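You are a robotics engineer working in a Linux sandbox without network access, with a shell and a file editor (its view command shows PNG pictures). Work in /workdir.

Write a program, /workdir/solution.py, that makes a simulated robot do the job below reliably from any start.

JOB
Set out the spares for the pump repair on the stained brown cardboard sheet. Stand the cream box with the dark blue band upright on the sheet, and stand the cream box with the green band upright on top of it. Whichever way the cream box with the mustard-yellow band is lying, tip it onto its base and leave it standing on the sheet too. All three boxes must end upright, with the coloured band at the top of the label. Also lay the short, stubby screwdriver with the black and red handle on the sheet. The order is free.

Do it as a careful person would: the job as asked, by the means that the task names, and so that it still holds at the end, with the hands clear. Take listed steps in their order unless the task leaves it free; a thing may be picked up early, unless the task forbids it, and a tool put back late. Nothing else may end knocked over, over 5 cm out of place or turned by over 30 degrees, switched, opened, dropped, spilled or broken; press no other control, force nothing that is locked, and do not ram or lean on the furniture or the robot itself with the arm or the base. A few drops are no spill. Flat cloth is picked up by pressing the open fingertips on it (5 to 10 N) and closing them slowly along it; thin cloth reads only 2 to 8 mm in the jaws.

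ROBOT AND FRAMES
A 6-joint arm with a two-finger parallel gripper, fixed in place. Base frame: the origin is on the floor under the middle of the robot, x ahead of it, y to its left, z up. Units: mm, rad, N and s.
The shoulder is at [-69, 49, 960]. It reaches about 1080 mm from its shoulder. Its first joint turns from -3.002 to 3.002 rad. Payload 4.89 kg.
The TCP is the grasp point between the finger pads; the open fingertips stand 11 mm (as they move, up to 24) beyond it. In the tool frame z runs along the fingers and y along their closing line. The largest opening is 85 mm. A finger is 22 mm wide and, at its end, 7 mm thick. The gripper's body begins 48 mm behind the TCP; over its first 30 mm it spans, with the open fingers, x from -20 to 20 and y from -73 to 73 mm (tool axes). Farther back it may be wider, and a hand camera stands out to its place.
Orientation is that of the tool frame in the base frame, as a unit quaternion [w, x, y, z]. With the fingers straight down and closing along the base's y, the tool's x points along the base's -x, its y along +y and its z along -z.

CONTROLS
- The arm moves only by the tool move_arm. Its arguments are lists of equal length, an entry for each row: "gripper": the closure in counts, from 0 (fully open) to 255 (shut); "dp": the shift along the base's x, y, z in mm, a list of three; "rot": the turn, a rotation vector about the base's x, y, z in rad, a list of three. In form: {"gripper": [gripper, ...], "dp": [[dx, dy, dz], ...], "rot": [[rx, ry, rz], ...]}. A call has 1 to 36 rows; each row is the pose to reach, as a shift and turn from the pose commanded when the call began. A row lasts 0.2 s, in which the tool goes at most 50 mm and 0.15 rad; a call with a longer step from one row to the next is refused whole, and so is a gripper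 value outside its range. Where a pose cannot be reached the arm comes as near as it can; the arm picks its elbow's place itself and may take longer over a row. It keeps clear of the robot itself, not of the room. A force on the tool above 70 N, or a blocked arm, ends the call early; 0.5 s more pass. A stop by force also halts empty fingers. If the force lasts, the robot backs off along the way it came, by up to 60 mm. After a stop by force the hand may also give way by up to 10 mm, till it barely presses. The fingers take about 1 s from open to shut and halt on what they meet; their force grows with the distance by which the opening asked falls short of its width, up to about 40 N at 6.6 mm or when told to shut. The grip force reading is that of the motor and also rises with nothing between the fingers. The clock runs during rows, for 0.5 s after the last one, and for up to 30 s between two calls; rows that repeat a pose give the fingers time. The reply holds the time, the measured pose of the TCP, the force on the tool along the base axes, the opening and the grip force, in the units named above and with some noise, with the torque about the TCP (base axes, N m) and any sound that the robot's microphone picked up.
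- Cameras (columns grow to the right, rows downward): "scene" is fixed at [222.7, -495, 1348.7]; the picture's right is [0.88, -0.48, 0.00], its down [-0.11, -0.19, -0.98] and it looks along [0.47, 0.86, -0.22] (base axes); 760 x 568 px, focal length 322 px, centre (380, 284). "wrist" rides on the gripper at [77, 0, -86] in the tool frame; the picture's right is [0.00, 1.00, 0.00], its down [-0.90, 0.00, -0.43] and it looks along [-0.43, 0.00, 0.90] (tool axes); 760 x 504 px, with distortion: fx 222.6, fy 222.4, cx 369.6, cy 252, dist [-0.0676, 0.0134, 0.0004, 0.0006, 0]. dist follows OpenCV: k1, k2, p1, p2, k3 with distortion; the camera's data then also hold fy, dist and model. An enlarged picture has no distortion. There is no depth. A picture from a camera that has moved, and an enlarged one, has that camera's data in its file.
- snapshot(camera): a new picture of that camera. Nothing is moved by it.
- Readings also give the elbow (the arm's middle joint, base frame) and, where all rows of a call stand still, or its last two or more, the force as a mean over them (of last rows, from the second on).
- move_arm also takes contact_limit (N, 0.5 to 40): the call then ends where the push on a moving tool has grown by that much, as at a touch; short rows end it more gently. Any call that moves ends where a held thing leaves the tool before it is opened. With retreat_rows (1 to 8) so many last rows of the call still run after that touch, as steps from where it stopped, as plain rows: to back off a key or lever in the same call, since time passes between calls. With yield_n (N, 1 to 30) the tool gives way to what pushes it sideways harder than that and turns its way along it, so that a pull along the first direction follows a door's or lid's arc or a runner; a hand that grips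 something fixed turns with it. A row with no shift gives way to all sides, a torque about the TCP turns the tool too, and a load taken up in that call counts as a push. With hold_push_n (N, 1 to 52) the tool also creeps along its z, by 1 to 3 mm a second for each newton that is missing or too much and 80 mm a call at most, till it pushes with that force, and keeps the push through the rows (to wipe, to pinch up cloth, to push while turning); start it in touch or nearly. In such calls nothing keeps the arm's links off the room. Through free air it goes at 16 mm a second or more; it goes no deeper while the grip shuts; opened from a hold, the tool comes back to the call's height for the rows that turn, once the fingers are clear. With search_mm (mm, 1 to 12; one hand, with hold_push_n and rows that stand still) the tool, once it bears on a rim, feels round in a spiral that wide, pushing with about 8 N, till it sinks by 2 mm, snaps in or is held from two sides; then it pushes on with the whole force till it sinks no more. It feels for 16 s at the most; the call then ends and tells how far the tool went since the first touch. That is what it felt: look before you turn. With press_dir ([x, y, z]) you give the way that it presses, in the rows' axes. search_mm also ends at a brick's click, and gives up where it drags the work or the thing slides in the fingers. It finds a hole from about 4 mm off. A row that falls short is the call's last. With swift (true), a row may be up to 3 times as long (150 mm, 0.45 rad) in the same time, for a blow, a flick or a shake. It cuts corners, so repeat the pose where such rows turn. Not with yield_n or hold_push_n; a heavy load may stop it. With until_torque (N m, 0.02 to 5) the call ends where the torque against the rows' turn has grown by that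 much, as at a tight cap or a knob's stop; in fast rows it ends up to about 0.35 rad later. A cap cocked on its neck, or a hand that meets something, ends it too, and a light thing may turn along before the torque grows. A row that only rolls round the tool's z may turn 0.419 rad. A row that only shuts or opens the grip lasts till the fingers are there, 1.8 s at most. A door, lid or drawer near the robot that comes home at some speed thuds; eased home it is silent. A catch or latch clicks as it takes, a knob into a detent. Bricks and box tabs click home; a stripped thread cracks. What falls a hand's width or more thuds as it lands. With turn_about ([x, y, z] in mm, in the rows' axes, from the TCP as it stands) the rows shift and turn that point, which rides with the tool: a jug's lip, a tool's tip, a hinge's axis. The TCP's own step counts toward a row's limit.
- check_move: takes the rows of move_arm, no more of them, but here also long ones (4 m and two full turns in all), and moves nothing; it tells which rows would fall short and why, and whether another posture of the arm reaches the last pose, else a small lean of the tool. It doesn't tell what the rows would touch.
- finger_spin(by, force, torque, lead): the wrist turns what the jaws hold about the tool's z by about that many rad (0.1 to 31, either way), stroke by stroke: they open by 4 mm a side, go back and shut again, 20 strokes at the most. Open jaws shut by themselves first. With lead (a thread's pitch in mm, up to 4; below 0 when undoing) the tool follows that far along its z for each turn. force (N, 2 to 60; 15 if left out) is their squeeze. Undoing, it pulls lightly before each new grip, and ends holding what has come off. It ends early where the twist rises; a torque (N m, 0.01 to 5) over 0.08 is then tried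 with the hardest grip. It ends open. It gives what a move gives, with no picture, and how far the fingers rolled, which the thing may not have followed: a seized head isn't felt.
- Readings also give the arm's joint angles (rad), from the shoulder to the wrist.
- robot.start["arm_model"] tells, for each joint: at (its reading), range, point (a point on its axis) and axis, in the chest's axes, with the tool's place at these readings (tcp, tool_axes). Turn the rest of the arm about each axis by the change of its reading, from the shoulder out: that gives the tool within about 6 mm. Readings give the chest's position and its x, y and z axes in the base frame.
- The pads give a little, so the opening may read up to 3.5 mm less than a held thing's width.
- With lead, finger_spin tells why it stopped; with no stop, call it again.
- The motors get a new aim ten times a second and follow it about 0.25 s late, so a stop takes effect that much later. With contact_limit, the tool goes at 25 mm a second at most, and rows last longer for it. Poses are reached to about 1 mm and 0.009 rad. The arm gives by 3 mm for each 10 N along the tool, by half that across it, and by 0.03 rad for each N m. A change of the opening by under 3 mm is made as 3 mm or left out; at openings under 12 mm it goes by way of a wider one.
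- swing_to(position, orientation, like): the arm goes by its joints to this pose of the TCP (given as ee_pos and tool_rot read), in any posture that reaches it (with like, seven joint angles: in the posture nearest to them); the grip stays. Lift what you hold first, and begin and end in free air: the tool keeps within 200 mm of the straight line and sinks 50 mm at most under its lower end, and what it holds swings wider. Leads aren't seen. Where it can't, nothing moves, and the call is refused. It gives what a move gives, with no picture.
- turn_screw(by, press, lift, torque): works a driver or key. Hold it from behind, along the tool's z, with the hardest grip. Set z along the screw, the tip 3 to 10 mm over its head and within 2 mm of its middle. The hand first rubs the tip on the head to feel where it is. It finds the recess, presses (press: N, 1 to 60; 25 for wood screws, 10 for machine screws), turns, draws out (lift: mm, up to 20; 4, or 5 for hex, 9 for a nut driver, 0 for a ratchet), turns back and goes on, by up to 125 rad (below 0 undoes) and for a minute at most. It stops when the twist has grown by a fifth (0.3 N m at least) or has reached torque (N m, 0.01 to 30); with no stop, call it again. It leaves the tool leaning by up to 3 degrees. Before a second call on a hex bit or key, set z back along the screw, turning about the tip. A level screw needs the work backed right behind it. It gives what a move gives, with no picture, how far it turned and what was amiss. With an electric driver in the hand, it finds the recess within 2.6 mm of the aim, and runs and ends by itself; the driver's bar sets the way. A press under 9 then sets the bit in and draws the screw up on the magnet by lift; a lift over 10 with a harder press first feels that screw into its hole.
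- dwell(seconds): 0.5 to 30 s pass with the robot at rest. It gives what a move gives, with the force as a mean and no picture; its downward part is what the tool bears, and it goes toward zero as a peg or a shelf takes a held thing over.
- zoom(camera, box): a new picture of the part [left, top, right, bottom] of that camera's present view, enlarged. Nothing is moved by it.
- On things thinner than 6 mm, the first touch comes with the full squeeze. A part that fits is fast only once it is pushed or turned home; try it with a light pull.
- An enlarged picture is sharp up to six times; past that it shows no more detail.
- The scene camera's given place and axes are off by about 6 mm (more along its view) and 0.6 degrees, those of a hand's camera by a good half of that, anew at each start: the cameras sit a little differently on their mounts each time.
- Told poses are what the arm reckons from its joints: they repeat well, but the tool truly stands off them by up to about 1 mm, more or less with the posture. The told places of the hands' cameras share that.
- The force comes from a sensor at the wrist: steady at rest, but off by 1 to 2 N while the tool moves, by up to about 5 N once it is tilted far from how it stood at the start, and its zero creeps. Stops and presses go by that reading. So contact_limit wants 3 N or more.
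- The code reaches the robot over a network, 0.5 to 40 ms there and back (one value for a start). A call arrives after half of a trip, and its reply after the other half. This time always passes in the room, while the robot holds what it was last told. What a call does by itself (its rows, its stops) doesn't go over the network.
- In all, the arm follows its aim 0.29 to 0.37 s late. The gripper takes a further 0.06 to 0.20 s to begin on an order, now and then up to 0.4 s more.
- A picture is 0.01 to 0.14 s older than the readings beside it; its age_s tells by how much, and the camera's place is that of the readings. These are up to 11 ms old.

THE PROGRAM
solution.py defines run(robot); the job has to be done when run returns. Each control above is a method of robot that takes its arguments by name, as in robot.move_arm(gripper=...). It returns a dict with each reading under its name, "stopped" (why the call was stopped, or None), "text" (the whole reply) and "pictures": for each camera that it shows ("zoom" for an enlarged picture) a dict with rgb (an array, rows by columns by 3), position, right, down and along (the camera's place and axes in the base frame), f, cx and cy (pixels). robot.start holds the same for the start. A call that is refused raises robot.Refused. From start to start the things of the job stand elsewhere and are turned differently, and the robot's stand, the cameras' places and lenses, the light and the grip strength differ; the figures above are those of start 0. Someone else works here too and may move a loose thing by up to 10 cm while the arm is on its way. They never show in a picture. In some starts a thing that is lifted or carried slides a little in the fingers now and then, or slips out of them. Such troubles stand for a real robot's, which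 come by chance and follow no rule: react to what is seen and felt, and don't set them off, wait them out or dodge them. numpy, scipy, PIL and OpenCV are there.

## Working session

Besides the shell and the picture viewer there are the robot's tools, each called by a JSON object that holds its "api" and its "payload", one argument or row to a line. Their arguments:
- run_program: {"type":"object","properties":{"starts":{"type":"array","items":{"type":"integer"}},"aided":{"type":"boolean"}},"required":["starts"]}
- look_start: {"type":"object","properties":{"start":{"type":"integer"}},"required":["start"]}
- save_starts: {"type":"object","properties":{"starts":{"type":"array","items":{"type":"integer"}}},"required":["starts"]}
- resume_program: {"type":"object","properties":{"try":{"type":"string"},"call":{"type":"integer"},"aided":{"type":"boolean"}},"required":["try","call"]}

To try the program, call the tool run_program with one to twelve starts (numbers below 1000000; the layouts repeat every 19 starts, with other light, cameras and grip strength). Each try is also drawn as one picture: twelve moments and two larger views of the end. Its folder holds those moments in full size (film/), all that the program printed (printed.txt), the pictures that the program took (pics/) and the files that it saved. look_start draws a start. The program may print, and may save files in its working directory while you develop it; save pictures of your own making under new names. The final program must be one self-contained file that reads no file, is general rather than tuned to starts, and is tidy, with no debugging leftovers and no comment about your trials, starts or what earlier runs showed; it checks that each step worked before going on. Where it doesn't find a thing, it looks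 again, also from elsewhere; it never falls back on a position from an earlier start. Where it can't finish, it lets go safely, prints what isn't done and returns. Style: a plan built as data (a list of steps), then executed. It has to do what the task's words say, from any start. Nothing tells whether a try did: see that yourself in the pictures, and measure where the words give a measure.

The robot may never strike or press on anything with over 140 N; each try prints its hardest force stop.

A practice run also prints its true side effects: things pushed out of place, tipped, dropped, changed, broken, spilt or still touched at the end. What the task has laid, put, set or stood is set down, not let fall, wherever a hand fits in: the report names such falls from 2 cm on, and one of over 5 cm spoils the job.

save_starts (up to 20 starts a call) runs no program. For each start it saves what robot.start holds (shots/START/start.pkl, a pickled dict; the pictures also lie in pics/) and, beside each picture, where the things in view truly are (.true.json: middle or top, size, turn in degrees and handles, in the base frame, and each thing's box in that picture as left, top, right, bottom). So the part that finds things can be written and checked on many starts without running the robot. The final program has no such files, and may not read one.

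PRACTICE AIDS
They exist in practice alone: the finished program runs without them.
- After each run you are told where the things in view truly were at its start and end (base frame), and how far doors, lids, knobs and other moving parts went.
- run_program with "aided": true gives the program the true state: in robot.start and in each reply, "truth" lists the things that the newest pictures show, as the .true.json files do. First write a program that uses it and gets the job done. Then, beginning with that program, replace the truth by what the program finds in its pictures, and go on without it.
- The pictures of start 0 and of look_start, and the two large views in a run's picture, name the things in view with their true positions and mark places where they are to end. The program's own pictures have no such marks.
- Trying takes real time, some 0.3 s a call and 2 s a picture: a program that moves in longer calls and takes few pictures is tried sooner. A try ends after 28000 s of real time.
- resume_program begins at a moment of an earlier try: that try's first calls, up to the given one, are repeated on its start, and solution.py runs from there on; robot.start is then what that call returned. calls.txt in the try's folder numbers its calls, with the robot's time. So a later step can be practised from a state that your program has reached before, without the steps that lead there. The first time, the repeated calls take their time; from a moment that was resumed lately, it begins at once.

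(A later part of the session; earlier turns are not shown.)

```bash
cd /workdir; cat dev/parts/c_boxes.py dev/parts/d_flat.py
```

```text
# ------------------------------------------------------------------------------ finding boxes

def _edge_samples():
    """Points along a box's edges, with each edge's direction and the normals of its two faces."""
    axes, rows = np.eye(3), []
    for along, i, j in ((0, 1, 2), (1, 2, 0), (2, 0, 1)):
        for a, b, t in grid([-1, 1], [-1, 1], np.linspace(-0.9, 0.9, 12)):
            rows.append([(a * axes[i] + b * axes[j] + t * axes[along]) * BOX_HALF,
                         axes[along], a * axes[i], b * axes[j]])
    return np.moveaxis(np.array(rows), 1, 0)


def _face_samples():
    """Points within a box's faces, with the faces' normals."""
    axes, rows, spots = np.eye(3), [], np.linspace(-0.8, 0.8, 5)
    for across, i, j in ((0, 1, 2), (1, 2, 0), (2, 0, 1)):
        for side, a, b in grid([-1, 1], spots, spots):
            rows.append([(side * axes[across] + a * axes[i] + b * axes[j]) * BOX_HALF, side * axes[across]])
    return np.moveaxis(np.array(rows), 1, 0)


EDGE_POINTS, EDGE_DIRECTIONS, EDGE_FACE_A, EDGE_FACE_B = _edge_samples()
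FACE_POINTS, FACE_NORMALS = _face_samples()
HALF_TURNS = [np.eye(3)] + [turn(np.pi * axis) for axis in np.eye(3)]
RESTING = [np.eye(3), turn(Y * np.pi / 2), turn(X * np.pi / 2)]     # standing, on a side, on a face
BAND_POINTS = grid(np.linspace(-36, 36, 9), [-BOX_HALF[1]], [42, 45, 48])
LABEL_POINTS = grid(np.linspace(-36, 36, 7), [-BOX_HALF[1]], np.linspace(-44, 22, 5))
# The angles, in the plane of log red/green and log green/blue, of a band's tint against its label.
BAND_HUES = {YELLOW: (0.8, 1.8), GREEN: (2.6, 3.3), BLUE: (3.45, 4.55)}
RESTING_FREEDOM = np.diag([15, 15, 2.5, 0.02, 0.02, 0.2])     # what is unknown of a box at rest
GOOD_FIT, SURE_FIT = 0.6, 0.75


def edge_profiles(view, box, others, reach):
    """For the box's visible edge points: how strong an edge the picture has at each step across."""
    to_eye = unit(box.into(view.camera.p) - EDGE_POINTS)
    facing_a, facing_b = (to_eye * EDGE_FACE_A).sum(1), (to_eye * EDGE_FACE_B).sum(1)
    index = np.flatnonzero((np.maximum(facing_a, facing_b) > 0.1) & view.shows(box.out(EDGE_POINTS), others))
    points = box.out(EDGE_POINTS[index])
    uv = view.pixels(points)
    normal = unit(view.pixels(points + EDGE_DIRECTIONS[index] @ box.R.T) - uv + 1e-9) @ [[0, 1], [-1, 0]]
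    normal *= np.sign(((uv - view.pixels(box.p)) * normal).sum(1, keepdims=True) + 1e-9)
    steps = np.arange(-reach - 2, reach + 2.5)
    line = uv[:, None] + steps[:, None] * normal[:, None]
    tangent = (normal @ [[0, 1], [-1, 0]])[:, None]
    tone = sum(sample(view.tone, line + t * tangent) for t in (-1.5, 0, 1.5)) / 3
    contrast = np.linalg.norm(tone[:, 3:-1] - tone[:, 1:-3], axis=2)
    cream = sample(view.cream, line)
    outline = (np.minimum(facing_a, facing_b) < 0)[index, None]
    beside = np.where(outline, cream[:, :-4], np.maximum(cream[:, :-4], cream[:, 4:]))
    return index, uv, normal, contrast * (sample(view.free, line[:, 2:-2]) > 0.99), beside


def edge_matches(view, box, others, reach):
    """Pair each visible edge point with the likeliest edge pixel within reach."""
    index, uv, normal, contrast, beside = edge_profiles(view, box, others, reach + 1)
    before, here, after = contrast[:, :-2], contrast[:, 1:-1], contrast[:, 2:]
    steps = np.arange(-reach, reach + 0.5)
    strength = (here >= before) * (here >= after) * here / (here + 0.1) * (0.4 + 0.6 * beside[:, 1:-1])
    best = np.arange(len(index)), np.argmax(strength * np.exp(-0.4 * (steps / reach) ** 2), 1)
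    bend = np.minimum(before[best] - 2 * here[best] + after[best], -1e-6)
    offset = steps[best[1]] + np.clip((before[best] - after[best]) / (2 * bend), -0.5, 0.5)
    return index, uv + offset[:, None] * normal, normal, strength[best] * (here[best] > 0.05)


def edge_support(view, box, others):
    """From 0 to 1, for each of the box's visible edge points: whether the picture has an edge there."""
    index, found, normal, strength = edge_matches(view, box, others, 3)
    miss = ((view.pixels(box.out(EDGE_POINTS[index])) - found) * normal).sum(1)
    allowed = 1.0 + view.focal[0] / np.linalg.norm(box.p - view.camera.p) * 0.7
    return ramp(np.abs(miss), allowed + 1, allowed - 0.5) * ramp(strength, 0.1, 0.3)


def edge_score(views, box, others):
    """How well the pictures bear out a box's edges alone, for where shadows hide its colour."""
    support = np.concatenate([edge_support(view, box, others) for view in views])
    return support.sum() / max(len(support), 16)


def box_score(views, box, others):
    """From 0 to 1: how well the pictures bear out the box's edges and its cream faces."""
    faces, points = [], box.out(FACE_POINTS)
    for view in views:
        facing = (unit(box.into(view.camera.p) - FACE_POINTS) * FACE_NORMALS).sum(1)
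        seen = (facing > 0.25) & view.shows(points, others)
        printed_or_shaded = np.maximum(np.abs(FACE_NORMALS[seen, 1]), FACE_NORMALS[seen] @ box.R[2] < 0.5)
        faces.extend(np.minimum(sample(view.cream, view.pixels(points[seen])) + 0.5 * printed_or_shaded, 1))
    return edge_score(views, box, others) * ramp(np.mean(faces), 0.3, 0.9) if len(faces) >= 10 else 0.0


def fit_box(views, box, others, freedom, reaches=(10, 6, 4, 3, 2)):
    """Move a box onto its edges in the pictures. Each row of freedom is a shift and a turn about
    its middle, as large as is to be expected."""
    def moved(amounts):
        twist = amounts @ freedom
        return Pose(box.p + twist[:3], turn(twist[3:]) @ box.R)

    amounts = np.zeros(len(freedom))
    for reach in reaches:
        matches = [(view, *edge_matches(view, moved(amounts), others, reach)) for view in views]
        strength = np.concatenate([m[4] for m in matches])

        def misses(a):
            pose = moved(a)
            return np.concatenate([((view.pixels(pose.out(EDGE_POINTS[index])) - found) * normal).sum(1)
                                   for view, index, found, normal, _ in matches])

        base, step = misses(amounts), np.zeros(len(freedom))
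        slope = np.column_stack([misses(amounts + 0.01 * e) - base for e in np.eye(len(freedom))]) / 0.01
        for scale in (0.6 * reach, 0.4 * reach, 0.3 * reach, 0.3 * reach):
            weight = strength / (1 + ((base + slope @ step) / scale) ** 2) ** 2
            normal_matrix = slope.T @ (slope * weight[:, None]) + 10 * np.eye(len(freedom))
            step = -np.linalg.solve(normal_matrix, slope.T @ (base * weight) + 10 * amounts)
        amounts = amounts + step
    return moved(amounts)


def held_freedom(hand):
    """What is unknown of a box between the pads: it can slide and pivot on them."""
    return np.kron(np.eye(2), hand.R.T) * np.array([[12], [1.5], [12], [0.015], [0.25], [0.015]])


def top_candidates(views, area, z, half):
    """Places and headings at which a level cream rectangle at height z shows best in all views."""
    cell = 4.0
    xs, ys = (np.arange(lo, hi, cell) for lo, hi in zip(*area))
    points = grid(xs, ys, [z]).reshape(len(xs), len(ys), 3)
    cream, count, tensor = np.ones(points.shape[:2], np.float32), 0, 0
    for view in views:
        uv = view.pixels(points)
        seen = (sample(view.free, uv) > 0.99).astype(np.float32)
        cream = np.minimum(cream, np.maximum(sample(view.cream, uv), 1 - seen))
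        tone = sample(view.tone, uv)
        gx, gy = (cv2.Sobel(tone, cv2.CV_32F, *d, scale=0.25) for d in ((0, 1), (1, 0)))
        moments = np.dstack([(gx * gx).sum(2), (gx * gy).sum(2), (gy * gy).sum(2)])
        tensor = tensor + moments * (seen / (moments[..., 0] + moments[..., 2] + 0.03))[..., None]
        count = count + seen
    tensor = cv2.GaussianBlur((tensor / np.maximum(count, 1)[..., None]).astype(np.float32), (0, 0), 0.6)
    cream *= count > 0
    centres = np.argwhere(cv2.blur(cream, (13, 13)) > 0.55)
    if not len(centres):
        return []
    spots, scores, angles = np.linspace(-0.85, 0.85, 7), [], np.arange(0, np.pi, np.pi / 30)
    for angle in angles:
        axes = turn(UP * angle)[:2, :2]

        def at(image, local):
            return sample(image, (centres[:, None] + local * half @ axes.T / cell)[..., ::-1])

        sides = []
        for local, (nx, ny) in ((grid([1], spots), axes[:, 0]), (grid(spots, [1]), axes[:, 1])):
            sides += [at(tensor, sign * local).mean(1) @ [nx * nx, 2 * nx * ny, ny * ny] for sign in (-1, 1)]
        scores.append(np.prod(np.array(sides) + 0.08, 0) ** 0.25 * at(cream, grid(spots, spots)).mean(1))
    best_angle, best, found = np.argmax(scores, 0), np.max(scores, 0), []
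    while best.max() > 0.2 and len(found) < 5:
        k = np.argmax(best)
        found.append((best[k], points[tuple(centres[k])], angles[best_angle[k]]))
        best[np.linalg.norm(centres - centres[k], axis=1) * cell < 25] = 0
    return found


def without(things, thing):
    return [other for other in things if other is not thing]


def boxes_overlap(a, b):
    return block_distance(a.into(b.out(grid(*[np.linspace(-1, 1, 5)] * 3) * BOX_HALF)), BOX_HALF).min() < -10


def raised(box, bench):
    return box.p[2] - half_height(box) > bench + 45


def stands_on(top, box):
    return (abs(top.p[2] - half_height(top) - box.p[2] - half_height(box)) < 12
            and np.linalg.norm((top.p - box.p)[:2]) < 70)


def find_support(views, top, bench, others, expected):
    """The box under a raised one, found by its sides, with its score."""
    foot = top.p - UP * half_height(top)
    resting = RESTING[0] if foot[2] - bench > 102 else RESTING[1]
    level = top.R[:, np.argmin(np.abs(top.R[2]))]
    guesses = [Pose(foot + [dx, dy, -np.abs(resting[2]) @ BOX_HALF], turn(UP * (bearing(level) + angle)) @ resting)
               for dx, dy, angle in grid(*[np.arange(-27, 28, 9)] * 2, [0, np.pi / 2])]
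    guesses += [box for box in expected if stands_on(top, box)]
    fits = [fit_box(views, guess, others, RESTING_FREEDOM, (4, 3, 2)) for guess in guesses]
    return max(((edge_score(views, fit, others), fit) for fit in fits), key=lambda pair: pair[0])


def find_boxes(views, area, bench, expected):
    """Up to three boxes that rest on the bench or on each other; which is which is left open."""
    guesses = []
    for level, resting in itertools.product((0, 90, 110), RESTING):
        half = np.abs(resting) @ BOX_HALF
        z = bench + SHEET_THICKNESS / 2 + level + 2 * half[2]
        for score, top, angle in top_candidates(views, area, z, half[:2]):
            guesses.append((score, Pose(top - UP * half[2], turn(UP * angle) @ resting)))
    guesses.sort(key=lambda pair: -pair[0])
    fits = [fit_box(views, guess, [], RESTING_FREEDOM, (5, 4, 3, 2))
            for guess in expected + [guess for _, guess in guesses[:16]]]
    boxes = []
    while fits and len(boxes) < len(BOXES):
        scores = [box_score(views, fit, boxes) for fit in fits]
        if max(scores) < GOOD_FIT:
            break
        boxes.append(fits[int(np.argmax(scores))])
        fits = [fit for fit in fits if not boxes_overlap(fit, boxes[-1])]
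    for top in [box for box in boxes if raised(box, bench)]:
        boxes = [box for box in boxes if not stands_on(top, box)]
        score, support = find_support(views, top, bench, boxes, expected)
        boxes = boxes + [support] if score > SURE_FIT else [box for box in boxes if box is not top]
    boxes = [fit_box(views, box, without(boxes, box), RESTING_FREEDOM, (3, 2)) for box in boxes]
    return sorted(boxes, key=lambda box: -box_score(views, box, without(boxes, box)))[:len(BOXES)]


def read_band(views, box, others):
    """Which box this is, and its pose with the band at the top of the label; None if not seen."""
    best, strongest = None, 0.18
    for half_turn in HALF_TURNS:
        pose, tints, weights = Pose(box.p, box.R @ half_turn), [], []
        for view in views:
            band, label = (sample(view.chroma, view.pixels(points[view.shows(points, others)]))
                           for points in (pose.out(BAND_POINTS), pose.out(LABEL_POINTS)))
            rims = pose.out(grid([0], [-BOX_HALF[1]], [38, 55]))
            width = np.linalg.norm(np.subtract(*view.pixels(rims)))
            facing = unit(rims[0] - view.camera.p) @ pose.R[:, 1]
            if facing > 0.2 and width > 3.5 and min(len(band), len(label)) >= 8:
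                tints.append(np.median(band, 0) - np.median(label, 0))
                weights.append((facing * width) ** 2)
        tint = np.average(tints, 0, weights) if tints else np.zeros(2)
        for name, (low, high) in BAND_HUES.items():
            if low < bearing(tint) % (2 * np.pi) < high and np.linalg.norm(tint) > strongest:
                best, strongest = (name, pose), np.linalg.norm(tint)
    return best


def name_boxes(views, found, known):
    """Tell the boxes apart by their bands, or else by where they were. Also gives the others."""
    named, unread = {}, []
    for box in found:
        band = read_band(views, box, without(found, box))
        if band and band[0] not in named:
            named[band[0]] = band[1]
        else:
            unread.append(box)
    for distance in (20, 120):
        for box, name, half_turn in itertools.product(unread, BOXES, HALF_TURNS):
            pose = Pose(box.p, box.R @ half_turn)
            if (name in known and name not in named and any(box is other for other in unread)
                    and pose.near(known[name], distance, 0.8) and abs(pose.p[2] - known[name].p[2]) < 9):
                named[name], unread = pose, without(unread, box)
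    return named, unread


def refit_held_box(view, held, others):
    """A held box's pose in the tool frame, which may have changed by sliding or pivoting."""
    hand, best, best_score = view.hand, held, 0.6
    for pivot, slide in grid([0, -0.2, 0.2, -0.45, 0.45], [0, 12, 25]):
        guess = (hand @ Pose(np.zeros(3), turn(Y * pivot)) @ held).shifted(-UP * slide)
        fit = fit_box([view], guess, others, held_freedom(hand), (14, 8, 5, 3, 2))
        score = edge_score([view], fit, others)
        if score > best_score + 0.03:
            best, best_score = hand.inverse() @ fit, score
        if best_score > 0.85:
            break
    return best


# ------------------------------------------------------- finding the screwdriver and the sheet

# The handle's outline as (x, radius, whether it is red up to the next point), and the shaft's x.
HANDLE = np.array([(-22, 0, 1), (-21.5, 7, 1), (-19.5, 12, 1), (-16.5, 15, 1), (-11.5, 16.3, 0), (-6, 16.6, 0),
                   (0, 16.6, 0), (8, 16, 0), (14, 14.5, 0), (20, 12.3, 1), (24, 12.6, 1), (28.5, 12.4, 1),
                   (30, 10.5, 1), (30.2, 4, 1)])
SHAFT = np.arange(46.0, 71, 4)
AROUND_DRIVER = 52 * heading(np.arange(28) * np.pi / 14)
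MAYBE_DRIVER, SURE_DRIVER = 0.35, 0.58


def driver_scores(views, places, z, boxes):
    """From 0 to 1, for each row (x, y, heading): how well the pictures show the screwdriver there."""
    centre = np.c_[places[:, :2], np.full(len(places), z)][:, None]
    axis = heading(places[:, 2:])
    ring, angle = grid(np.arange(len(HANDLE) - 1), np.arange(10) * np.pi / 5).T
    start, end = HANDLE[ring.astype(int)], HANDLE[ring.astype(int) + 1]
    (x, r, _), (dx, dr, _), is_red = (start + end).T[..., None] / 2, (end - start).T[..., None], start[:, 2]
    total, weights = 0, 0
    for view in views:
        side = unit(np.cross(axis, view.camera.p - centre))
        outward = np.cos(angle)[:, None] * np.cross(side, axis) + np.sin(angle)[:, None] * side
        points = centre + x * axis + r * outward
        to_eye, to_bulge = unit(view.camera.p - points), centre + 2 * axis - points
        ahead = np.maximum((to_bulge * to_eye).sum(2), 0)
        clear = ramp(np.sqrt((to_bulge ** 2).sum(2) - ahead ** 2), 14, 16.5)
        uv = view.pixels(points)
        area = np.maximum(((dx * outward - dr * axis) * r * to_eye).sum(2), 0) * clear * sample(view.free, uv)
        red, black = ((sample(image, uv) * area) @ part / (area @ part + 1e-6)
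                      for image, part in ((view.red, is_red), (view.black, 1 - is_red)))

        def along(image, xs, across):
            return sample(image, view.pixels(centre + xs[:, None] * axis + across * side))

        def shaft_stands_out(image, fully):
            middle, left, right = (along(image, SHAFT, across) for across in (0, -7, 7))
            contrast = np.minimum(np.linalg.norm(middle - left, axis=2), np.linalg.norm(middle - right, axis=2))
            return ramp(contrast, 0.05, fully).mean(1)

        beside = np.minimum(*(along(view.black + view.red, HANDLE[4:10, 0], d).mean(1) for d in (-23, 23)))
        around = view.pixels(centre + AROUND_DRIVER)
        on_bench = sample(view.backdrop * view.free, around).sum(1) / (sample(view.free, around).sum(1) + 1e-6)
        goes_on = ramp(sample(view.red, around).max(1), 0.4, 0.8)
        score = (np.sqrt(red * black) * (1 - 0.6 * beside) * (1 - 0.6 * goes_on) * ramp(on_bench, 0.3, 0.6)
                 * (0.65 + 0.2 * shaft_stands_out(view.tone, 0.45) + 0.2 * shaft_stands_out(view.chroma, 0.3)))
        in_frame = ((around > 0) & (around < view.free.shape[::-1])).all((1, 2))
        weight = in_frame & view.shows(centre + np.array([[-20], [10]]) * axis, boxes).all(1)
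        weight = weight / np.linalg.norm(view.camera.p - centre[:, 0], axis=1) ** 2
        total, weights = total + score * weight, weights + weight
    return total / np.maximum(weights, 1e-12)


def driver_sightings(views, area, z, boxes, expected=None):
    """Where the screwdriver may lie, as (score, pose) with the likeliest first. It is sought round
    each red patch, and where it is expected, which is given a little credit."""
    patches = []
    for view in views:
        centres = cv2.connectedComponentsWithStats((view.red > 0.8).astype(np.uint8))[3][1:]
        for point in onto_plane(view.camera, view.local_rays(centres), z + 5) if len(centres) else ():
            inside = (point[:2] > area[0]).all() and (point[:2] < area[1]).all()
            if inside and all(np.linalg.norm(point - other) > 8 for other in patches):
                patches.append(point)
    along, angle = grid([-18, 27], np.arange(0, 2 * np.pi, np.pi / 12)).T
    guesses = []
    for x, y, _ in patches[:80]:
        places = np.c_[x - along * np.cos(angle), y - along * np.sin(angle), angle]
        scores = driver_scores(views, places, z, boxes).reshape(2, -1)
        guesses += [(row.max(), places[k * len(row) + np.argmax(row)]) for k, row in enumerate(scores)]
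    starts = [place for _, place in sorted(guesses, key=lambda pair: -pair[0])[:8]]
    fits = []
    for place in starts + ([np.r_[expected.p[:2], bearing(expected.R[:, 0])]] if expected else []):
        for step in (5, 4, 3, 2, 2, 1, 1, 0.5):
            places = place + grid(*[[0, -step, step]] * 3) * [1, 1, 0.04]
            scores = driver_scores(views, places, z, boxes)
            place = places[np.argmax(scores)]
        pose = Pose(np.array([*place[:2], z]), yawed(place[2]))
        fits.append((scores.max() + (0.08 if expected and pose.near(expected, 12, 0.4) else 0), pose))
    sightings = []
    for score, pose in sorted(fits, key=lambda pair: -pair[0]):
        if score > MAYBE_DRIVER and all(np.linalg.norm(pose.p - other.p) > 70 for _, other in sightings):
            sightings.append((score, pose))
    return sightings


def driver_near(view, was, boxes):
    """The screwdriver's pose from a close view of where it was; None if it is not there."""
    sightings = driver_sightings([view], (was.p[:2] - 130, was.p[:2] + 130), was.p[2], boxes, was)
    return sightings[0][1] if sightings and sightings[0][0] > SURE_DRIVER else None


class Region:
    """A level patch, kept as the distance to its outline, positive inside."""
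    CELL = 2.5

    def __init__(self, mask, corner):
        self.pose = Pose(corner, np.eye(3))
        mask = np.pad(mask[1:-1, 1:-1], 1)
        inside, outside = ndimage.distance_transform_edt(mask), ndimage.distance_transform_edt(~mask)
        self.field = ((inside - outside + np.where(mask, -0.5, 0.5)) * self.CELL).astype(np.float32)

    @classmethod
    def cells(cls, area, z):
        xs, ys = (np.arange(lo, hi, cls.CELL) for lo, hi in zip(*area))
        return grid(xs, ys, [z]).reshape(len(xs), len(ys), 3)

    def depth(self, points):
        return sample(self.field, self.pose.into(points)[..., 1::-1] / self.CELL)

    def points(self, least, most=np.inf, stride=1):
        """Points of the patch whose depth lies in the given range."""
        field = self.field[::stride, ::stride]
        cells = np.argwhere((field >= least) & (field <= most)) * stride * self.CELL
        return self.pose.out(np.c_[cells, np.zeros(len(cells))])


def mosaic(views, colour, cells, boxes, blend=np.mean):
    """One of the views' colour maps laid over a grid of points, and where any view shows them."""
    values, seen = np.zeros(cells.shape[:2], np.float32), np.zeros(cells.shape[:2], bool)
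    for strip in np.array_split(np.arange(len(cells)), len(cells) // 50 + 1):
        layers = np.ma.array([sample(getattr(view, colour), view.pixels(cells[strip])) for view in views],
                             mask=[~view.shows(cells[strip], boxes) for view in views])
        values[strip], seen[strip] = blend(layers, axis=0).filled(0), layers.count(0) > 0
    return values, seen


def find_sheet(views, area, bench, boxes):
    """The largest brown patch at the bench's height, if it is seen whole; else None."""
    cells = Region.cells(area, bench + SHEET_THICKNESS)
    brown, seen = mosaic(views, "brown", cells, boxes)
    labels, count = ndimage.label(ndimage.binary_opening(brown > 0.55, iterations=2))
    if not count:
        return None
    mask = ndimage.binary_fill_holes(labels == 1 + np.argmax(np.bincount(labels.ravel())[1:]))
    rim = ndimage.binary_dilation(mask, iterations=3) & ~mask
    if mask.sum() * Region.CELL ** 2 < 20000 or seen[rim].mean() < 0.95:
        return None
    return Region(mask, cells[0, 0])


def track_sheet(views, sheet, boxes):
    """The motion that takes the sheet's outline to where the pictures show it; None if they don't."""
    rim = np.vstack([sheet.points(1, 12, 2), sheet.points(-12, -1, 2)])[::2]
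    sign, middle = np.sign(sheet.depth(rim)), rim.mean(0)
    cells = Region.cells((rim.min(0)[:2] - 140, rim.max(0)[:2] + 140), middle[2])
    brown, seen = mosaic(views, "brown", cells, boxes)
    evidence = np.dstack([(2 * brown - 1) * seen, seen]).astype(np.float32)

    def motion(m):
        return Pose(middle + [m[0], m[1], 0], turn(UP * m[2])) @ Pose(-middle, np.eye(3))

    def agreement(m):
        votes, count = sample(evidence, (motion(m).out(rim) - cells[0, 0])[:, 1::-1] / Region.CELL).T
        return votes @ sign / max(count.sum(), 0.35 * len(rim))

    def refine(m):
        simplex = m + np.vstack([np.zeros(3), np.diag([4, 4, 0.03])])
        return minimize(lambda v: -agreement(v), m, method="Nelder-Mead", options={"initial_simplex": simplex}).x

    best = refine(np.zeros(3))
    if agreement(best) < 0.7 and len(views) > 1:
        shifts = np.arange(-120, 121, 12)
        best = refine(max(grid(shifts, shifts, np.arange(-0.6, 0.61, 0.1)), key=agreement))
    return motion(best) if agreement(best) > 0.6 else None


def find_clutter(views, area, bench, sheet, things):
    """The bench's top as far as it is seen, and the parts of it that other things cover."""
    cells = Region.cells(area, bench)
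    boxes = [pose for name, pose in things.items() if name != DRIVER]
    teal, seen = mosaic(views, "teal", cells, boxes, np.max)
    bare = (teal > 0.5) | (sheet.depth(cells) > -8)
    top = np.zeros(bare.shape, np.uint8)
    wide = ndimage.binary_opening(bare, iterations=6).astype(np.uint8)
    cv2.fillConvexPoly(top, cv2.convexHull(cv2.findNonZero(wide)), 1)
    covered = ndimage.binary_erosion(top, iterations=6) & seen & ~bare
    for name, pose in things.items():
        covered[covered] = distance_from(name, pose, cells[covered]) > 12
    return Region(top > 0, cells[0, 0]), Region(covered, cells[0, 0])
```

```bash
cd /workdir; cat dev/parts/e_arm.py dev/parts/f_plan.py
```

```text
# ------------------------------------------------------------------------------------ the arm

UPPER_ARM, FOREARM, WRIST_LINK, HAND_LENGTH, TOOL_OFFSET, FOREARM_OFFSET = 425, 392, 100, 242, 134, 7
JOINT_RANGES = np.array([(-2.9, 2.9), (-0.15, 1.85), (-1.0, 2.6), (-1.05, 4.65), (0.35, 2.8), (-2.95, 2.95)])
HAND_DOWN = turn(Y * np.pi)
CAMERA_PLACE = np.array([77.0, 0.0, -86.0])
FULLY_OPEN = 85.3
ROWS_PER_CALL = 36


def hand_spheres(opening):
    """Spheres (x, y, z, radius) in the tool frame that cover the fingers, the body and the camera."""
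    side, tip = opening / 2, finger_reach(opening)
    finger = np.vstack([grid([-7, 7], [side + 4], [tip - 4, tip - 20], [4]),
                        [(0, side + 10, tip - 42, 14), (0, side + 8, -66, 22)]])
    return np.vstack([finger, finger * [1, -1, 1, 1], grid([0], [0], [-118, -165, -210], [45]),
                      [(0, 0, -72, 24), (-50, 0, -88, 24), (83, 0, -98, 26)]])


class Arm:
    """The robot's arm and gripper: what they can reach, and moving them."""

    def __init__(self, robot):
        self.robot = robot
        self.root = np.array(robot.start["chest position"]) + robot.start["arm_model"]["point"][0]
        self.asked = FULLY_OPEN
        self._read(robot.start)

    def _read(self, reply):
        w, x, y, z = reply["tool_rot"]
        self.hand = Pose(np.array(reply["ee_pos"], float), Rotation.from_quat([x, y, z, w]).as_matrix())
        self.opening, self.squeeze = reply["grip_width"], reply["grasp_force"]

    def posture(self, hand):
        """For hand poses: the joint angles, the room left to the limits of reach (in mm, negative
        beyond them), and spheres that cover the wrist and forearm, as centres and radii."""
        x, y, z = np.moveaxis(hand.R, -1, 0)
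        wrist = hand.p - HAND_LENGTH * z - self.root
        radius = np.maximum(np.hypot(wrist[..., 0], wrist[..., 1]), TOOL_OFFSET + 1)
        swing = bearing(wrist) - np.arcsin(TOOL_OFFSET / radius)
        ahead, across = heading(swing), heading(swing + np.pi / 2)
        link = unit(np.cross(z, across) + 1e-9)
        end = wrist - WRIST_LINK * link
        out, height = (end * ahead).sum(-1), end[..., 2]
        span = np.hypot(out, height)
        elbow = np.arccos(np.clip((span ** 2 - UPPER_ARM ** 2 - FOREARM ** 2) / (2 * UPPER_ARM * FOREARM), -1, 1))
        shoulder = np.arctan2(out, height) - np.arctan2(FOREARM * np.sin(elbow), UPPER_ARM + FOREARM * np.cos(elbow))
        joints = np.stack([swing, shoulder, elbow,
                           shoulder + elbow + np.arctan2(link[..., 2], (link * ahead).sum(-1)),
                           np.arccos(np.clip((z * across).sum(-1), -1, 1)),
                           np.arctan2((y * link).sum(-1), -(x * link).sum(-1))], -1)
        room = 200 * np.minimum(joints - JOINT_RANGES[:, 0], JOINT_RANGES[:, 1] - joints).min(-1)
        room = np.minimum(room, np.minimum(UPPER_ARM + FOREARM - 6 - span, radius - 260))
        near = UPPER_ARM * (np.sin(shoulder)[..., None] * ahead + np.cos(shoulder)[..., None] * UP)
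        far = end + (FOREARM_OFFSET - TOOL_OFFSET) * across
        centres = [wrist, end, (end + far) / 2] + [far + share * (near - far) for share in (0, 0.2, 0.4, 0.6, 0.8)]
        return joints, room, np.stack(centres, -2) + self.root, np.full(len(centres), 50.0)

    def counts(self):
        return int(np.clip(round(255 * (1 - self.asked / FULLY_OPEN)), 0, 255))

    def send(self, poses, **options):
        """Pass through the poses, a row each. Tells whether a touch ended the move early."""
        while len(poses.p):
            turns = turn_between(self.hand.R, poses.R[:ROWS_PER_CALL])
            rows = int(np.argmax(np.r_[np.linalg.norm(turns, axis=1) > 2.5, True]))
            try:
                reply = self.robot.move_arm(gripper=[self.counts()] * rows, rot=turns[:rows].tolist(),
                                            dp=(poses.p[:rows] - self.hand.p).tolist(), **options)
            except self.robot.Refused as refusal:
                raise Trouble(f"a move was refused: {refusal}") from None
            self._read(reply)
            if reply["stopped"] and "as was asked" in reply["stopped"]:
                return True
            if reply["stopped"] or not self.hand.near(poses[rows - 1], 12, 0.1):
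                raise Trouble(f"the arm stopped short: {reply['stopped'] or 'out of reach'}")
            poses = poses[rows:]
        return False

    def straight(self, goal, step=15, **options):
        shift, twist = goal.p - self.hand.p, turn_between(self.hand.R, goal.R)
        rows = int(max(np.linalg.norm(shift) / step, np.linalg.norm(twist) / 0.08)) + 1
        share = np.arange(1, rows + 1)[:, None] / rows
        return self.send(Pose(self.hand.p + share * shift, turn(share * twist) @ self.hand.R), **options)

    def set_opening(self, opening):
        self.asked = opening
        self._read(self.robot.move_arm(gripper=[self.counts()] * 3, dp=[[0, 0, 0]] * 3, rot=[[0, 0, 0]] * 3))

    def close(self, grip):
        """Shut the fingers until they press as hard as wanted. The gripper makes no small changes,
        so each tighter try starts from a wider opening."""
        self.set_opening(grip.touching)
        for _ in range(3):
            if self.squeeze > 0.75 * grip.squeeze or self.asked <= grip.least:
                return
            more = max(self.opening - self.asked, 1) * (grip.squeeze / max(self.squeeze, 0.1) - 1)
            tighter = max(self.asked - min(more, 3), grip.least)
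            self.set_opening(self.opening + 4)
            self.set_opening(tighter)


# ----------------------------------------------------------------------------------- planning

HOVER = 38.0        # height at which things are carried, and held over their place
BACK_OFF = 75.0     # how far behind a grip the open hand starts and ends
IMPOSSIBLE = 1000   # the cost of what must not be chosen
FOOTPRINT = {name: outside_of(name) for name in (*BOXES, DRIVER)}


class Scene:
    """What is known of the bench and the things on it."""

    def __init__(self, bench):
        self.bench = bench
        self.sheet = self.top = self.clutter = None
        self.things = {}

    def boxes(self, but=None):
        return [pose for name, pose in self.things.items() if name not in (DRIVER, but)]

    def surface(self, points):
        on_sheet = self.sheet.depth(points) > 0 if self.sheet else np.zeros(points.shape[:-1])
        return self.bench + SHEET_THICKNESS * on_sheet

    def ground(self, points):
        """The surface with the clutter on it, which is taken to be about as high as it is wide."""
        if not self.clutter:
            return self.surface(points) + 120
        return self.surface(points) + np.clip(2.5 * self.clutter.depth(points), 0, 120)

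    def clearance(self, centres, radii, but=None):
        """How far sets of spheres stay from the things, and how far above the ground."""
        gaps = [distance_from(name, pose, centres) for name, pose in self.things.items() if name != but]
        gap = np.min(gaps, 0) if gaps else np.full(centres.shape[:-1], 500.0)
        return (gap - radii).min(-1), (centres[..., 2] - radii - self.ground(centres)).min(-1)

    def margin_on_sheet(self, name, pose):
        """How far a thing is from the sheet's edge, or from the bench's if the sheet overhangs it."""
        outline = pose.out(FOOTPRINT[name])
        return np.minimum(self.sheet.depth(outline), self.top.depth(outline) + 10).min(-1)

    def box_on(self, name):
        """The box that stands on the named one, if any."""
        return next((other for other in BOXES if name in BOXES and other != name and other in self.things
                     and stands_on(self.things[other], self.things[name])), None)

    def frame_of(self, support):
        return self.sheet.pose if support == SHEET else self.things.get(support, Pose(np.zeros(3), np.eye(3)))

    def rest(self, name, pose):
        """Note a thing's pose, set level on what bears it."""
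        if name == DRIVER:
            R, z = yawed(bearing(pose.R[:, 0])), self.surface(pose.p) + DRIVER_RADIUS
        else:
            axis = pose.R[:, np.argmax(np.abs(pose.R[2]))]
            R = turn(np.cross(axis * np.sign(axis[2]), UP)) @ pose.R
            under = [box.p[2] + half_height(box) for box in self.boxes(but=name) if stands_on(pose, box)]
            z = max(under or self.surface(pose.out(0.6 * block_points(BOX_HALF, 3)))) + np.abs(R[2]) @ BOX_HALF
        self.things[name] = Pose(np.array([*pose.p[:2], z]), R)

    def follow_sheet(self, views, boxes):
        """If the sheet has moved, move it in mind with what is on it. Tells whether it is seen."""
        motion = track_sheet(views, self.sheet, boxes)
        if motion and np.abs(motion.out(self.sheet.points(0, 3)) - self.sheet.points(0, 3)).max() > 10:
            self.things = {name: motion @ pose if self.sheet.depth(pose.p) > 0 else pose
                           for name, pose in self.things.items()}
            self.sheet.pose = motion @ self.sheet.pose
        return motion is not None

    def has_done(self, name, support):
        pose = self.things.get(name)
        if pose is None or (name in BOXES and pose.R[2, 2] < 0.99):
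            return False
        if support == SHEET:
            return not raised(pose, self.bench) and self.margin_on_sheet(name, pose) > 0
        return (self.has_done(support, dict(PLAN)[support]) and self.box_on(support) == name
                and np.linalg.norm((pose.p - self.things[support].p)[:2]) < 12)


@dataclass
class Load:
    """A thing in the hand, with its pose in the tool frame."""
    name: str
    held: Pose


def room_for(arm, scene, hand, opening, but=None, load=None):
    """For hand poses: joint angles, and the room to the limits of reach, to things and to the ground."""
    joints, reach, centres, radii = arm.posture(hand)
    spheres = hand_spheres(opening)
    if load:
        points = load.held.out(FOOTPRINT[load.name])
        spheres = np.vstack([spheres, np.c_[points, np.zeros(len(points))]])
    centres = np.concatenate([centres, hand.out(spheres[:, :3])], -2)
    return joints, reach, *scene.clearance(centres, np.r_[radii, spheres[:, 3]], load.name if load else but)


def lean_and_yaw(R):
    """A hand's orientation as a lean away from straight down, after a turn about the vertical."""
    axis = np.cross(R[:, 2], UP)
    lean = unit(axis + 1e-12) * np.arctan2(np.linalg.norm(axis), -R[2, 2])
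    return lean, bearing((turn(-lean) @ R @ HAND_DOWN.T)[:, 0])


class Route:
    """A path in three legs to a pose of the hand, clear of everything. A held thing is kept low and
    over the bench."""

    def __init__(self, arm, scene, goal, load=None):
        self.arm, self.scene, self.load = arm, scene, load
        self.ends = np.array([arm.hand.p, goal.p])
        (lean_a, yaw_a), (lean_b, yaw_b) = lean_and_yaw(arm.hand.R), lean_and_yaw(goal.R)
        change = arm.posture(goal)[0] - arm.posture(arm.hand)[0]
        within_range = change[0] - change[5]
        self.leans, self.yaws = (lean_a, lean_b - lean_a), (yaw_a, within_range + wrap(yaw_b - yaw_a - within_range))
        self.length = np.linalg.norm(goal.p - arm.hand.p) + 100 * (abs(self.yaws[1]) + np.linalg.norm(self.leans[1]))
        for effort in (120, 500):
            self.bends = self._search(effort)
            _, reach, gap, height = room_for(arm, scene, self._poses(self.bends, np.linspace(0, 3, 120)), arm.opening,
                                             load=load)
            if all(room.min() >= min(least, room[0] - 2, room[-1] - 2) for room, least in
                   ((reach, 0), (gap, 8), (height, 5))):
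                return
        raise Trouble("there is no clear way for the arm")

    def _poses(self, bends, along):
        """Poses at the given places (0 to 3) along routes. A route's two bends each hold a shift
        from the straight line, and how far the lean and the turn are ahead of an even pace."""
        share = along[:, None] / 3
        offset = shortfall(np.abs(along[:, None] - [1, 2]), 1) @ bends
        lean, yaw = np.moveaxis(np.clip(share + offset[..., 3:] / 300, 0, 1), -1, 0)
        return Pose(self.ends[0] + share * (self.ends[1] - self.ends[0]) + offset[..., :3],
                    turn(self.leans[0] + lean[..., None] * self.leans[1])
                    @ yawed(self.yaws[0] + yaw * self.yaws[1]) @ HAND_DOWN)

    @staticmethod
    def _steps(poses, turn_weight):
        turned = np.linalg.norm(np.diff(poses.R, axis=-3), axis=(-2, -1)) / np.sqrt(2)
        return np.linalg.norm(np.diff(poses.p, axis=-2), axis=-1), turn_weight * turned

    def _cost(self, bends):
        poses = self._poses(bends, np.linspace(0, 3, 28))
        _, reach, gap, height = room_for(self.arm, self.scene, poses, self.arm.opening, load=self.load)
        keep_gap, keep_height = (HOVER, HOVER) if self.load else (70, 130)
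        rate = (1 + (shortfall(gap, keep_gap) * 6 / keep_gap) ** 2 + (shortfall(height, keep_height) * 4 / keep_height) ** 2
                + sum(shortfall(room, least) ** 2 for room, least in ((reach, 8), (gap, 12), (height, 12))))
        if self.load:
            over_bench = self.scene.top.depth((poses @ self.load.held).p)
            rate += np.maximum(height - HOVER - 5, 0) / 50 + (shortfall(over_bench, 80) / 25) ** 2
        return ((rate[:, 1:] + rate[:, :-1]) * np.hypot(*self._steps(poses, 100))).sum(1)

    def _search(self, count):
        """The cheapest bends, by drawing ever closer round the best so far."""
        random = np.random.default_rng(count)
        best = np.zeros((1, 2, 5))
        mean, spread = best[0] + [0, 0, 0.15 * self.length, 0, 0], np.full((2, 5), min(0.3 * self.length + 10, 130))
        for _ in range(14):
            drawn = np.vstack([best, mean + spread * random.standard_normal((count, 2, 5))])
            best = drawn[np.argsort(self._cost(drawn))[:count // 8]]
            mean, spread = best.mean(0), 0.75 * best.std(0) + 0.3 * spread
        return best[0]

    def rows(self, step, short_by=0.0):
        """Poses to send, with an eased start and stop; they may end short of the goal."""
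        along = np.linspace(0, 3, 241)
        poses = self._poses(self.bends, along)
        gone = np.r_[0, np.cumsum(np.maximum(*self._steps(poses, step / 0.11)))]
        total = gone[np.argmax(np.linalg.norm(poses.p - poses.p[-1], axis=1) <= short_by) if short_by else -1]
        count = int(total / step) + 4
        pace = np.minimum(np.minimum(np.arange(count) + 1, count - np.arange(count)), 3)
        return self._poses(self.bends, np.interp(total * np.cumsum(pace) / pace.sum(), gone, along))


def viewpoint(arm, scene, aim, azimuth, elevation, distance):
    """A hand pose within reach whose camera looks at a point as nearly as asked."""
    options = grid(np.linspace(-1.2, 1.2, 13), np.arange(0.7, 1.6, 0.08), [0.7, 0.85, 1, 1.15], [0, np.pi])
    swing, dip, scale, roll = options.T
    R = yawed(azimuth + swing) @ turn(np.outer(dip - np.pi / 2, Y)) @ HAND_DOWN @ yawed(roll)
    hands = Pose(aim - (distance * scale)[:, None] * R[..., 2] - R @ CAMERA_PLACE, R)
    _, reach, gap, height = room_for(arm, scene, hands, FULLY_OPEN)
    cost = (swing * np.cos(dip)) ** 2 + 0.1 * swing ** 2 + (dip - elevation) ** 2 + (scale - 1) ** 2 + 0.05 * roll
    return hands[np.argmin(cost + (shortfall(reach, 20) + shortfall(gap, 80) + shortfall(height, 100)) / 20)]


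def box_grips():
    """Hand poses in a box's axes: across its thickness, from every side, no deeper than the pads."""
    angle, roll = grid(np.arange(24) * np.pi / 12, [0, np.pi]).T
    R = turn(np.outer(angle, Y)) @ HAND_DOWN @ yawed(roll)
    return Pose(np.zeros((len(R), 3)), R).backed((np.abs(R[..., 2]) @ BOX_HALF - 20)[:, None])


def driver_grips():
    """Hand poses in the screwdriver's axes: across the handle, with the tips just off the ground."""
    pitch, roll, flip = grid(np.linspace(-0.9, 0.9, 13), np.linspace(-0.36, 0.36, 9), [0, np.pi]).T
    R = turn(np.outer(roll, X)) @ turn(np.outer(pitch, Y)) @ HAND_DOWN @ yawed(flip)
    tips = np.max([np.abs(R[:, 2]) @ [11, opening / 2 + 6, finger_reach(opening)]
                   for opening in (GRIPS[DRIVER].open, 2 * DRIVER_RADIUS)], 0)
    return Pose(np.zeros((len(R), 3)), R).backed(((tips + 2 - DRIVER_RADIUS) / -R[:, 2, 2])[:, None])


@dataclass
class Grip:
    """The openings for a thing: on the way in, to touch it lightly, and the least to ask; and the
    squeeze in N that holds it unharmed."""
    open: float
    touching: float
    least: float
    squeeze: float


GRIPS = {DRIVER: Grip(52, 31, 24, 18), **dict.fromkeys(BOXES, Grip(FULLY_OPEN, 67.3, 62, 9))}


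def choose_grip(arm, scene, name, goals, goal_costs, failed):
    """The best grip for taking a thing to one of the goals, and that goal; None if there is none."""
    def costs(hands):
        total = 25 * np.arccos(np.clip(-hands.R[..., 2, 2], -1, 1)) ** 2
        for poses in (hands.backed(BACK_OFF), hands.shifted(UP * HOVER), hands):
            joints, reach, gap, height = room_for(arm, scene, poses, GRIPS[name].open, but=name)
            total = total + shortfall(reach, 12) / 3 + (shortfall(gap, 22) / 4) ** 2 + shortfall(height, 2) / 2
            total = total + IMPOSSIBLE * ((reach < 0) | (gap < 2)) + 10 * shortfall(2.5, np.abs(joints[..., 5]))
        return total + IMPOSSIBLE * (hands.R[..., 2, 2] > -0.45), joints[..., 5]

    grips = driver_grips() if name == DRIVER else box_grips()
    taking, roll = costs(scene.things[name] @ grips)
    taking += 0.5 * np.abs(roll - arm.posture(arm.hand)[0][5]) + 60 * grips.R[:, 2, 1] ** 2
    for grip in failed:
        taking += 12 * (np.linalg.norm(turn_between(grip.R, grips.R), axis=1) < 0.25)
    best = [k for k in np.argsort(taking)[:16] if taking[k] < IMPOSSIBLE]
    if not best:
        return None
    leaving, end_roll = costs(goals[:, None] @ grips[best])
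    total = taking[best] + leaving + np.abs(end_roll - roll[best]) + goal_costs[:, None]
    goal, grip = np.unravel_index(np.argmin(total), total.shape)
    return (grips[best[grip]], goals[goal]) if total[goal, grip] < IMPOSSIBLE else None


def crowding(name, other, gap):
    """The cost of too small a gap between two things; boxes need room for the fingers."""
    return (shortfall(gap, 20 if DRIVER in (name, other) else 38) / 4) ** 2 + IMPOSSIBLE * (gap < 8)


def free_places(scene, name, points, resting, costs):
    """The best places for a thing over the given points, two headings at each, with their costs."""
    turns = yawed(np.arange(36) * np.pi / 18) @ resting
    lift = DRIVER_RADIUS if name == DRIVER else np.abs(resting[2]) @ BOX_HALF
    points = np.c_[points[:, :2], scene.surface(points) + lift]

    def cost_of(R):
        places = Pose(points, np.tile(R, (len(points), 1, 1)))
        outlines = places.out(FOOTPRINT[name])
        return (costs(places) + shortfall((outlines[..., 2] - scene.ground(outlines)).min(1), 0) / 2
                + sum(crowding(other, name, distance_from(other, pose, outlines).min(1))
                      for other, pose in scene.things.items() if other != name))

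    cost = np.column_stack([cost_of(R) for R in turns])
    point, yaw = np.repeat(np.arange(len(points)), 2), np.argsort(cost)[:, :2].ravel()
    best = np.argsort(cost[point, yaw])[:220]
    return Pose(points[point[best]], turns[yaw[best]]), cost[point, yaw][best]


def places_on_sheet(scene, name, root):
    """Places well within the sheet that leave room for what is still to come. Labels face the
    robot, and the far end is filled first, so that nothing is carried over what is set out."""
    points = scene.sheet.points(30, stride=4)
    middle = points.mean(0)
    onward = unit((middle - np.mean([pose.p for pose in scene.things.values()], 0)) * [1, 1, 0])

    def places_for(thing):
        def costs(places):
            margin = scene.margin_on_sheet(thing, places)
            askew = 0 if thing == DRIVER else wrap(bearing(places.R[..., 1]) - bearing(middle - root))
            ahead = (places.p - middle) @ onward if thing == name else 0
            return (shortfall(margin, 22) / 3) ** 2 + IMPOSSIBLE * (margin < 4) + 6 * askew ** 2 - ahead / 40

        return free_places(scene, thing, points, np.eye(3), costs)

    def crowdings(i, j):
        outlines = places[j].out(FOOTPRINT[things[j]])
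        gaps = [distance_from(things[i], places[i][k], outlines).min(1) for k in range(len(costs[i]))]
        return crowding(things[i], things[j], np.array(gaps))

    things = [name] + [other for other, on in PLAN if on == SHEET and other != name and not scene.has_done(other, on)]
    places, costs = zip(*[places_for(thing) for thing in things])
    with_each = [costs[j] + crowdings(0, j) for j in range(1, len(things))]
    if len(with_each) == 2:
        between = crowdings(1, 2)
        later = np.array([(first[:, None] + between + second).min() for first, second in zip(*with_each)])
    else:
        later = sum(cost.min(1) for cost in with_each)
    return places[0], costs[0] + np.minimum(later, 200)


def places_nearby(scene, name, resting):
    """Places to put a box aside, wholly on the bench or wholly on the sheet."""
    here = scene.things[name].p
    points = here + grid(*[np.arange(-200, 201, 20)] * 2, [0])

    def costs(places):
        depth = scene.sheet.depth(places.out(FOOTPRINT[name]))
        return (np.linalg.norm((places.p - here)[:, :2], axis=1) / 30 + 30 * (np.abs(np.sign(depth).mean(1)) < 1)
                + IMPOSSIBLE * (scene.top.depth(places.p) < 70))

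    return free_places(scene, name, points, resting, costs)


def places_on_box(scene, support):
    """Square on the other box, with the label to either side."""
    box = scene.things[support]
    return Pose(np.tile(box.p + UP * 2 * BOX_HALF[2], (2, 1)), yawed(np.array([0, np.pi])) @ box.R), np.array([0, 30.0])
```

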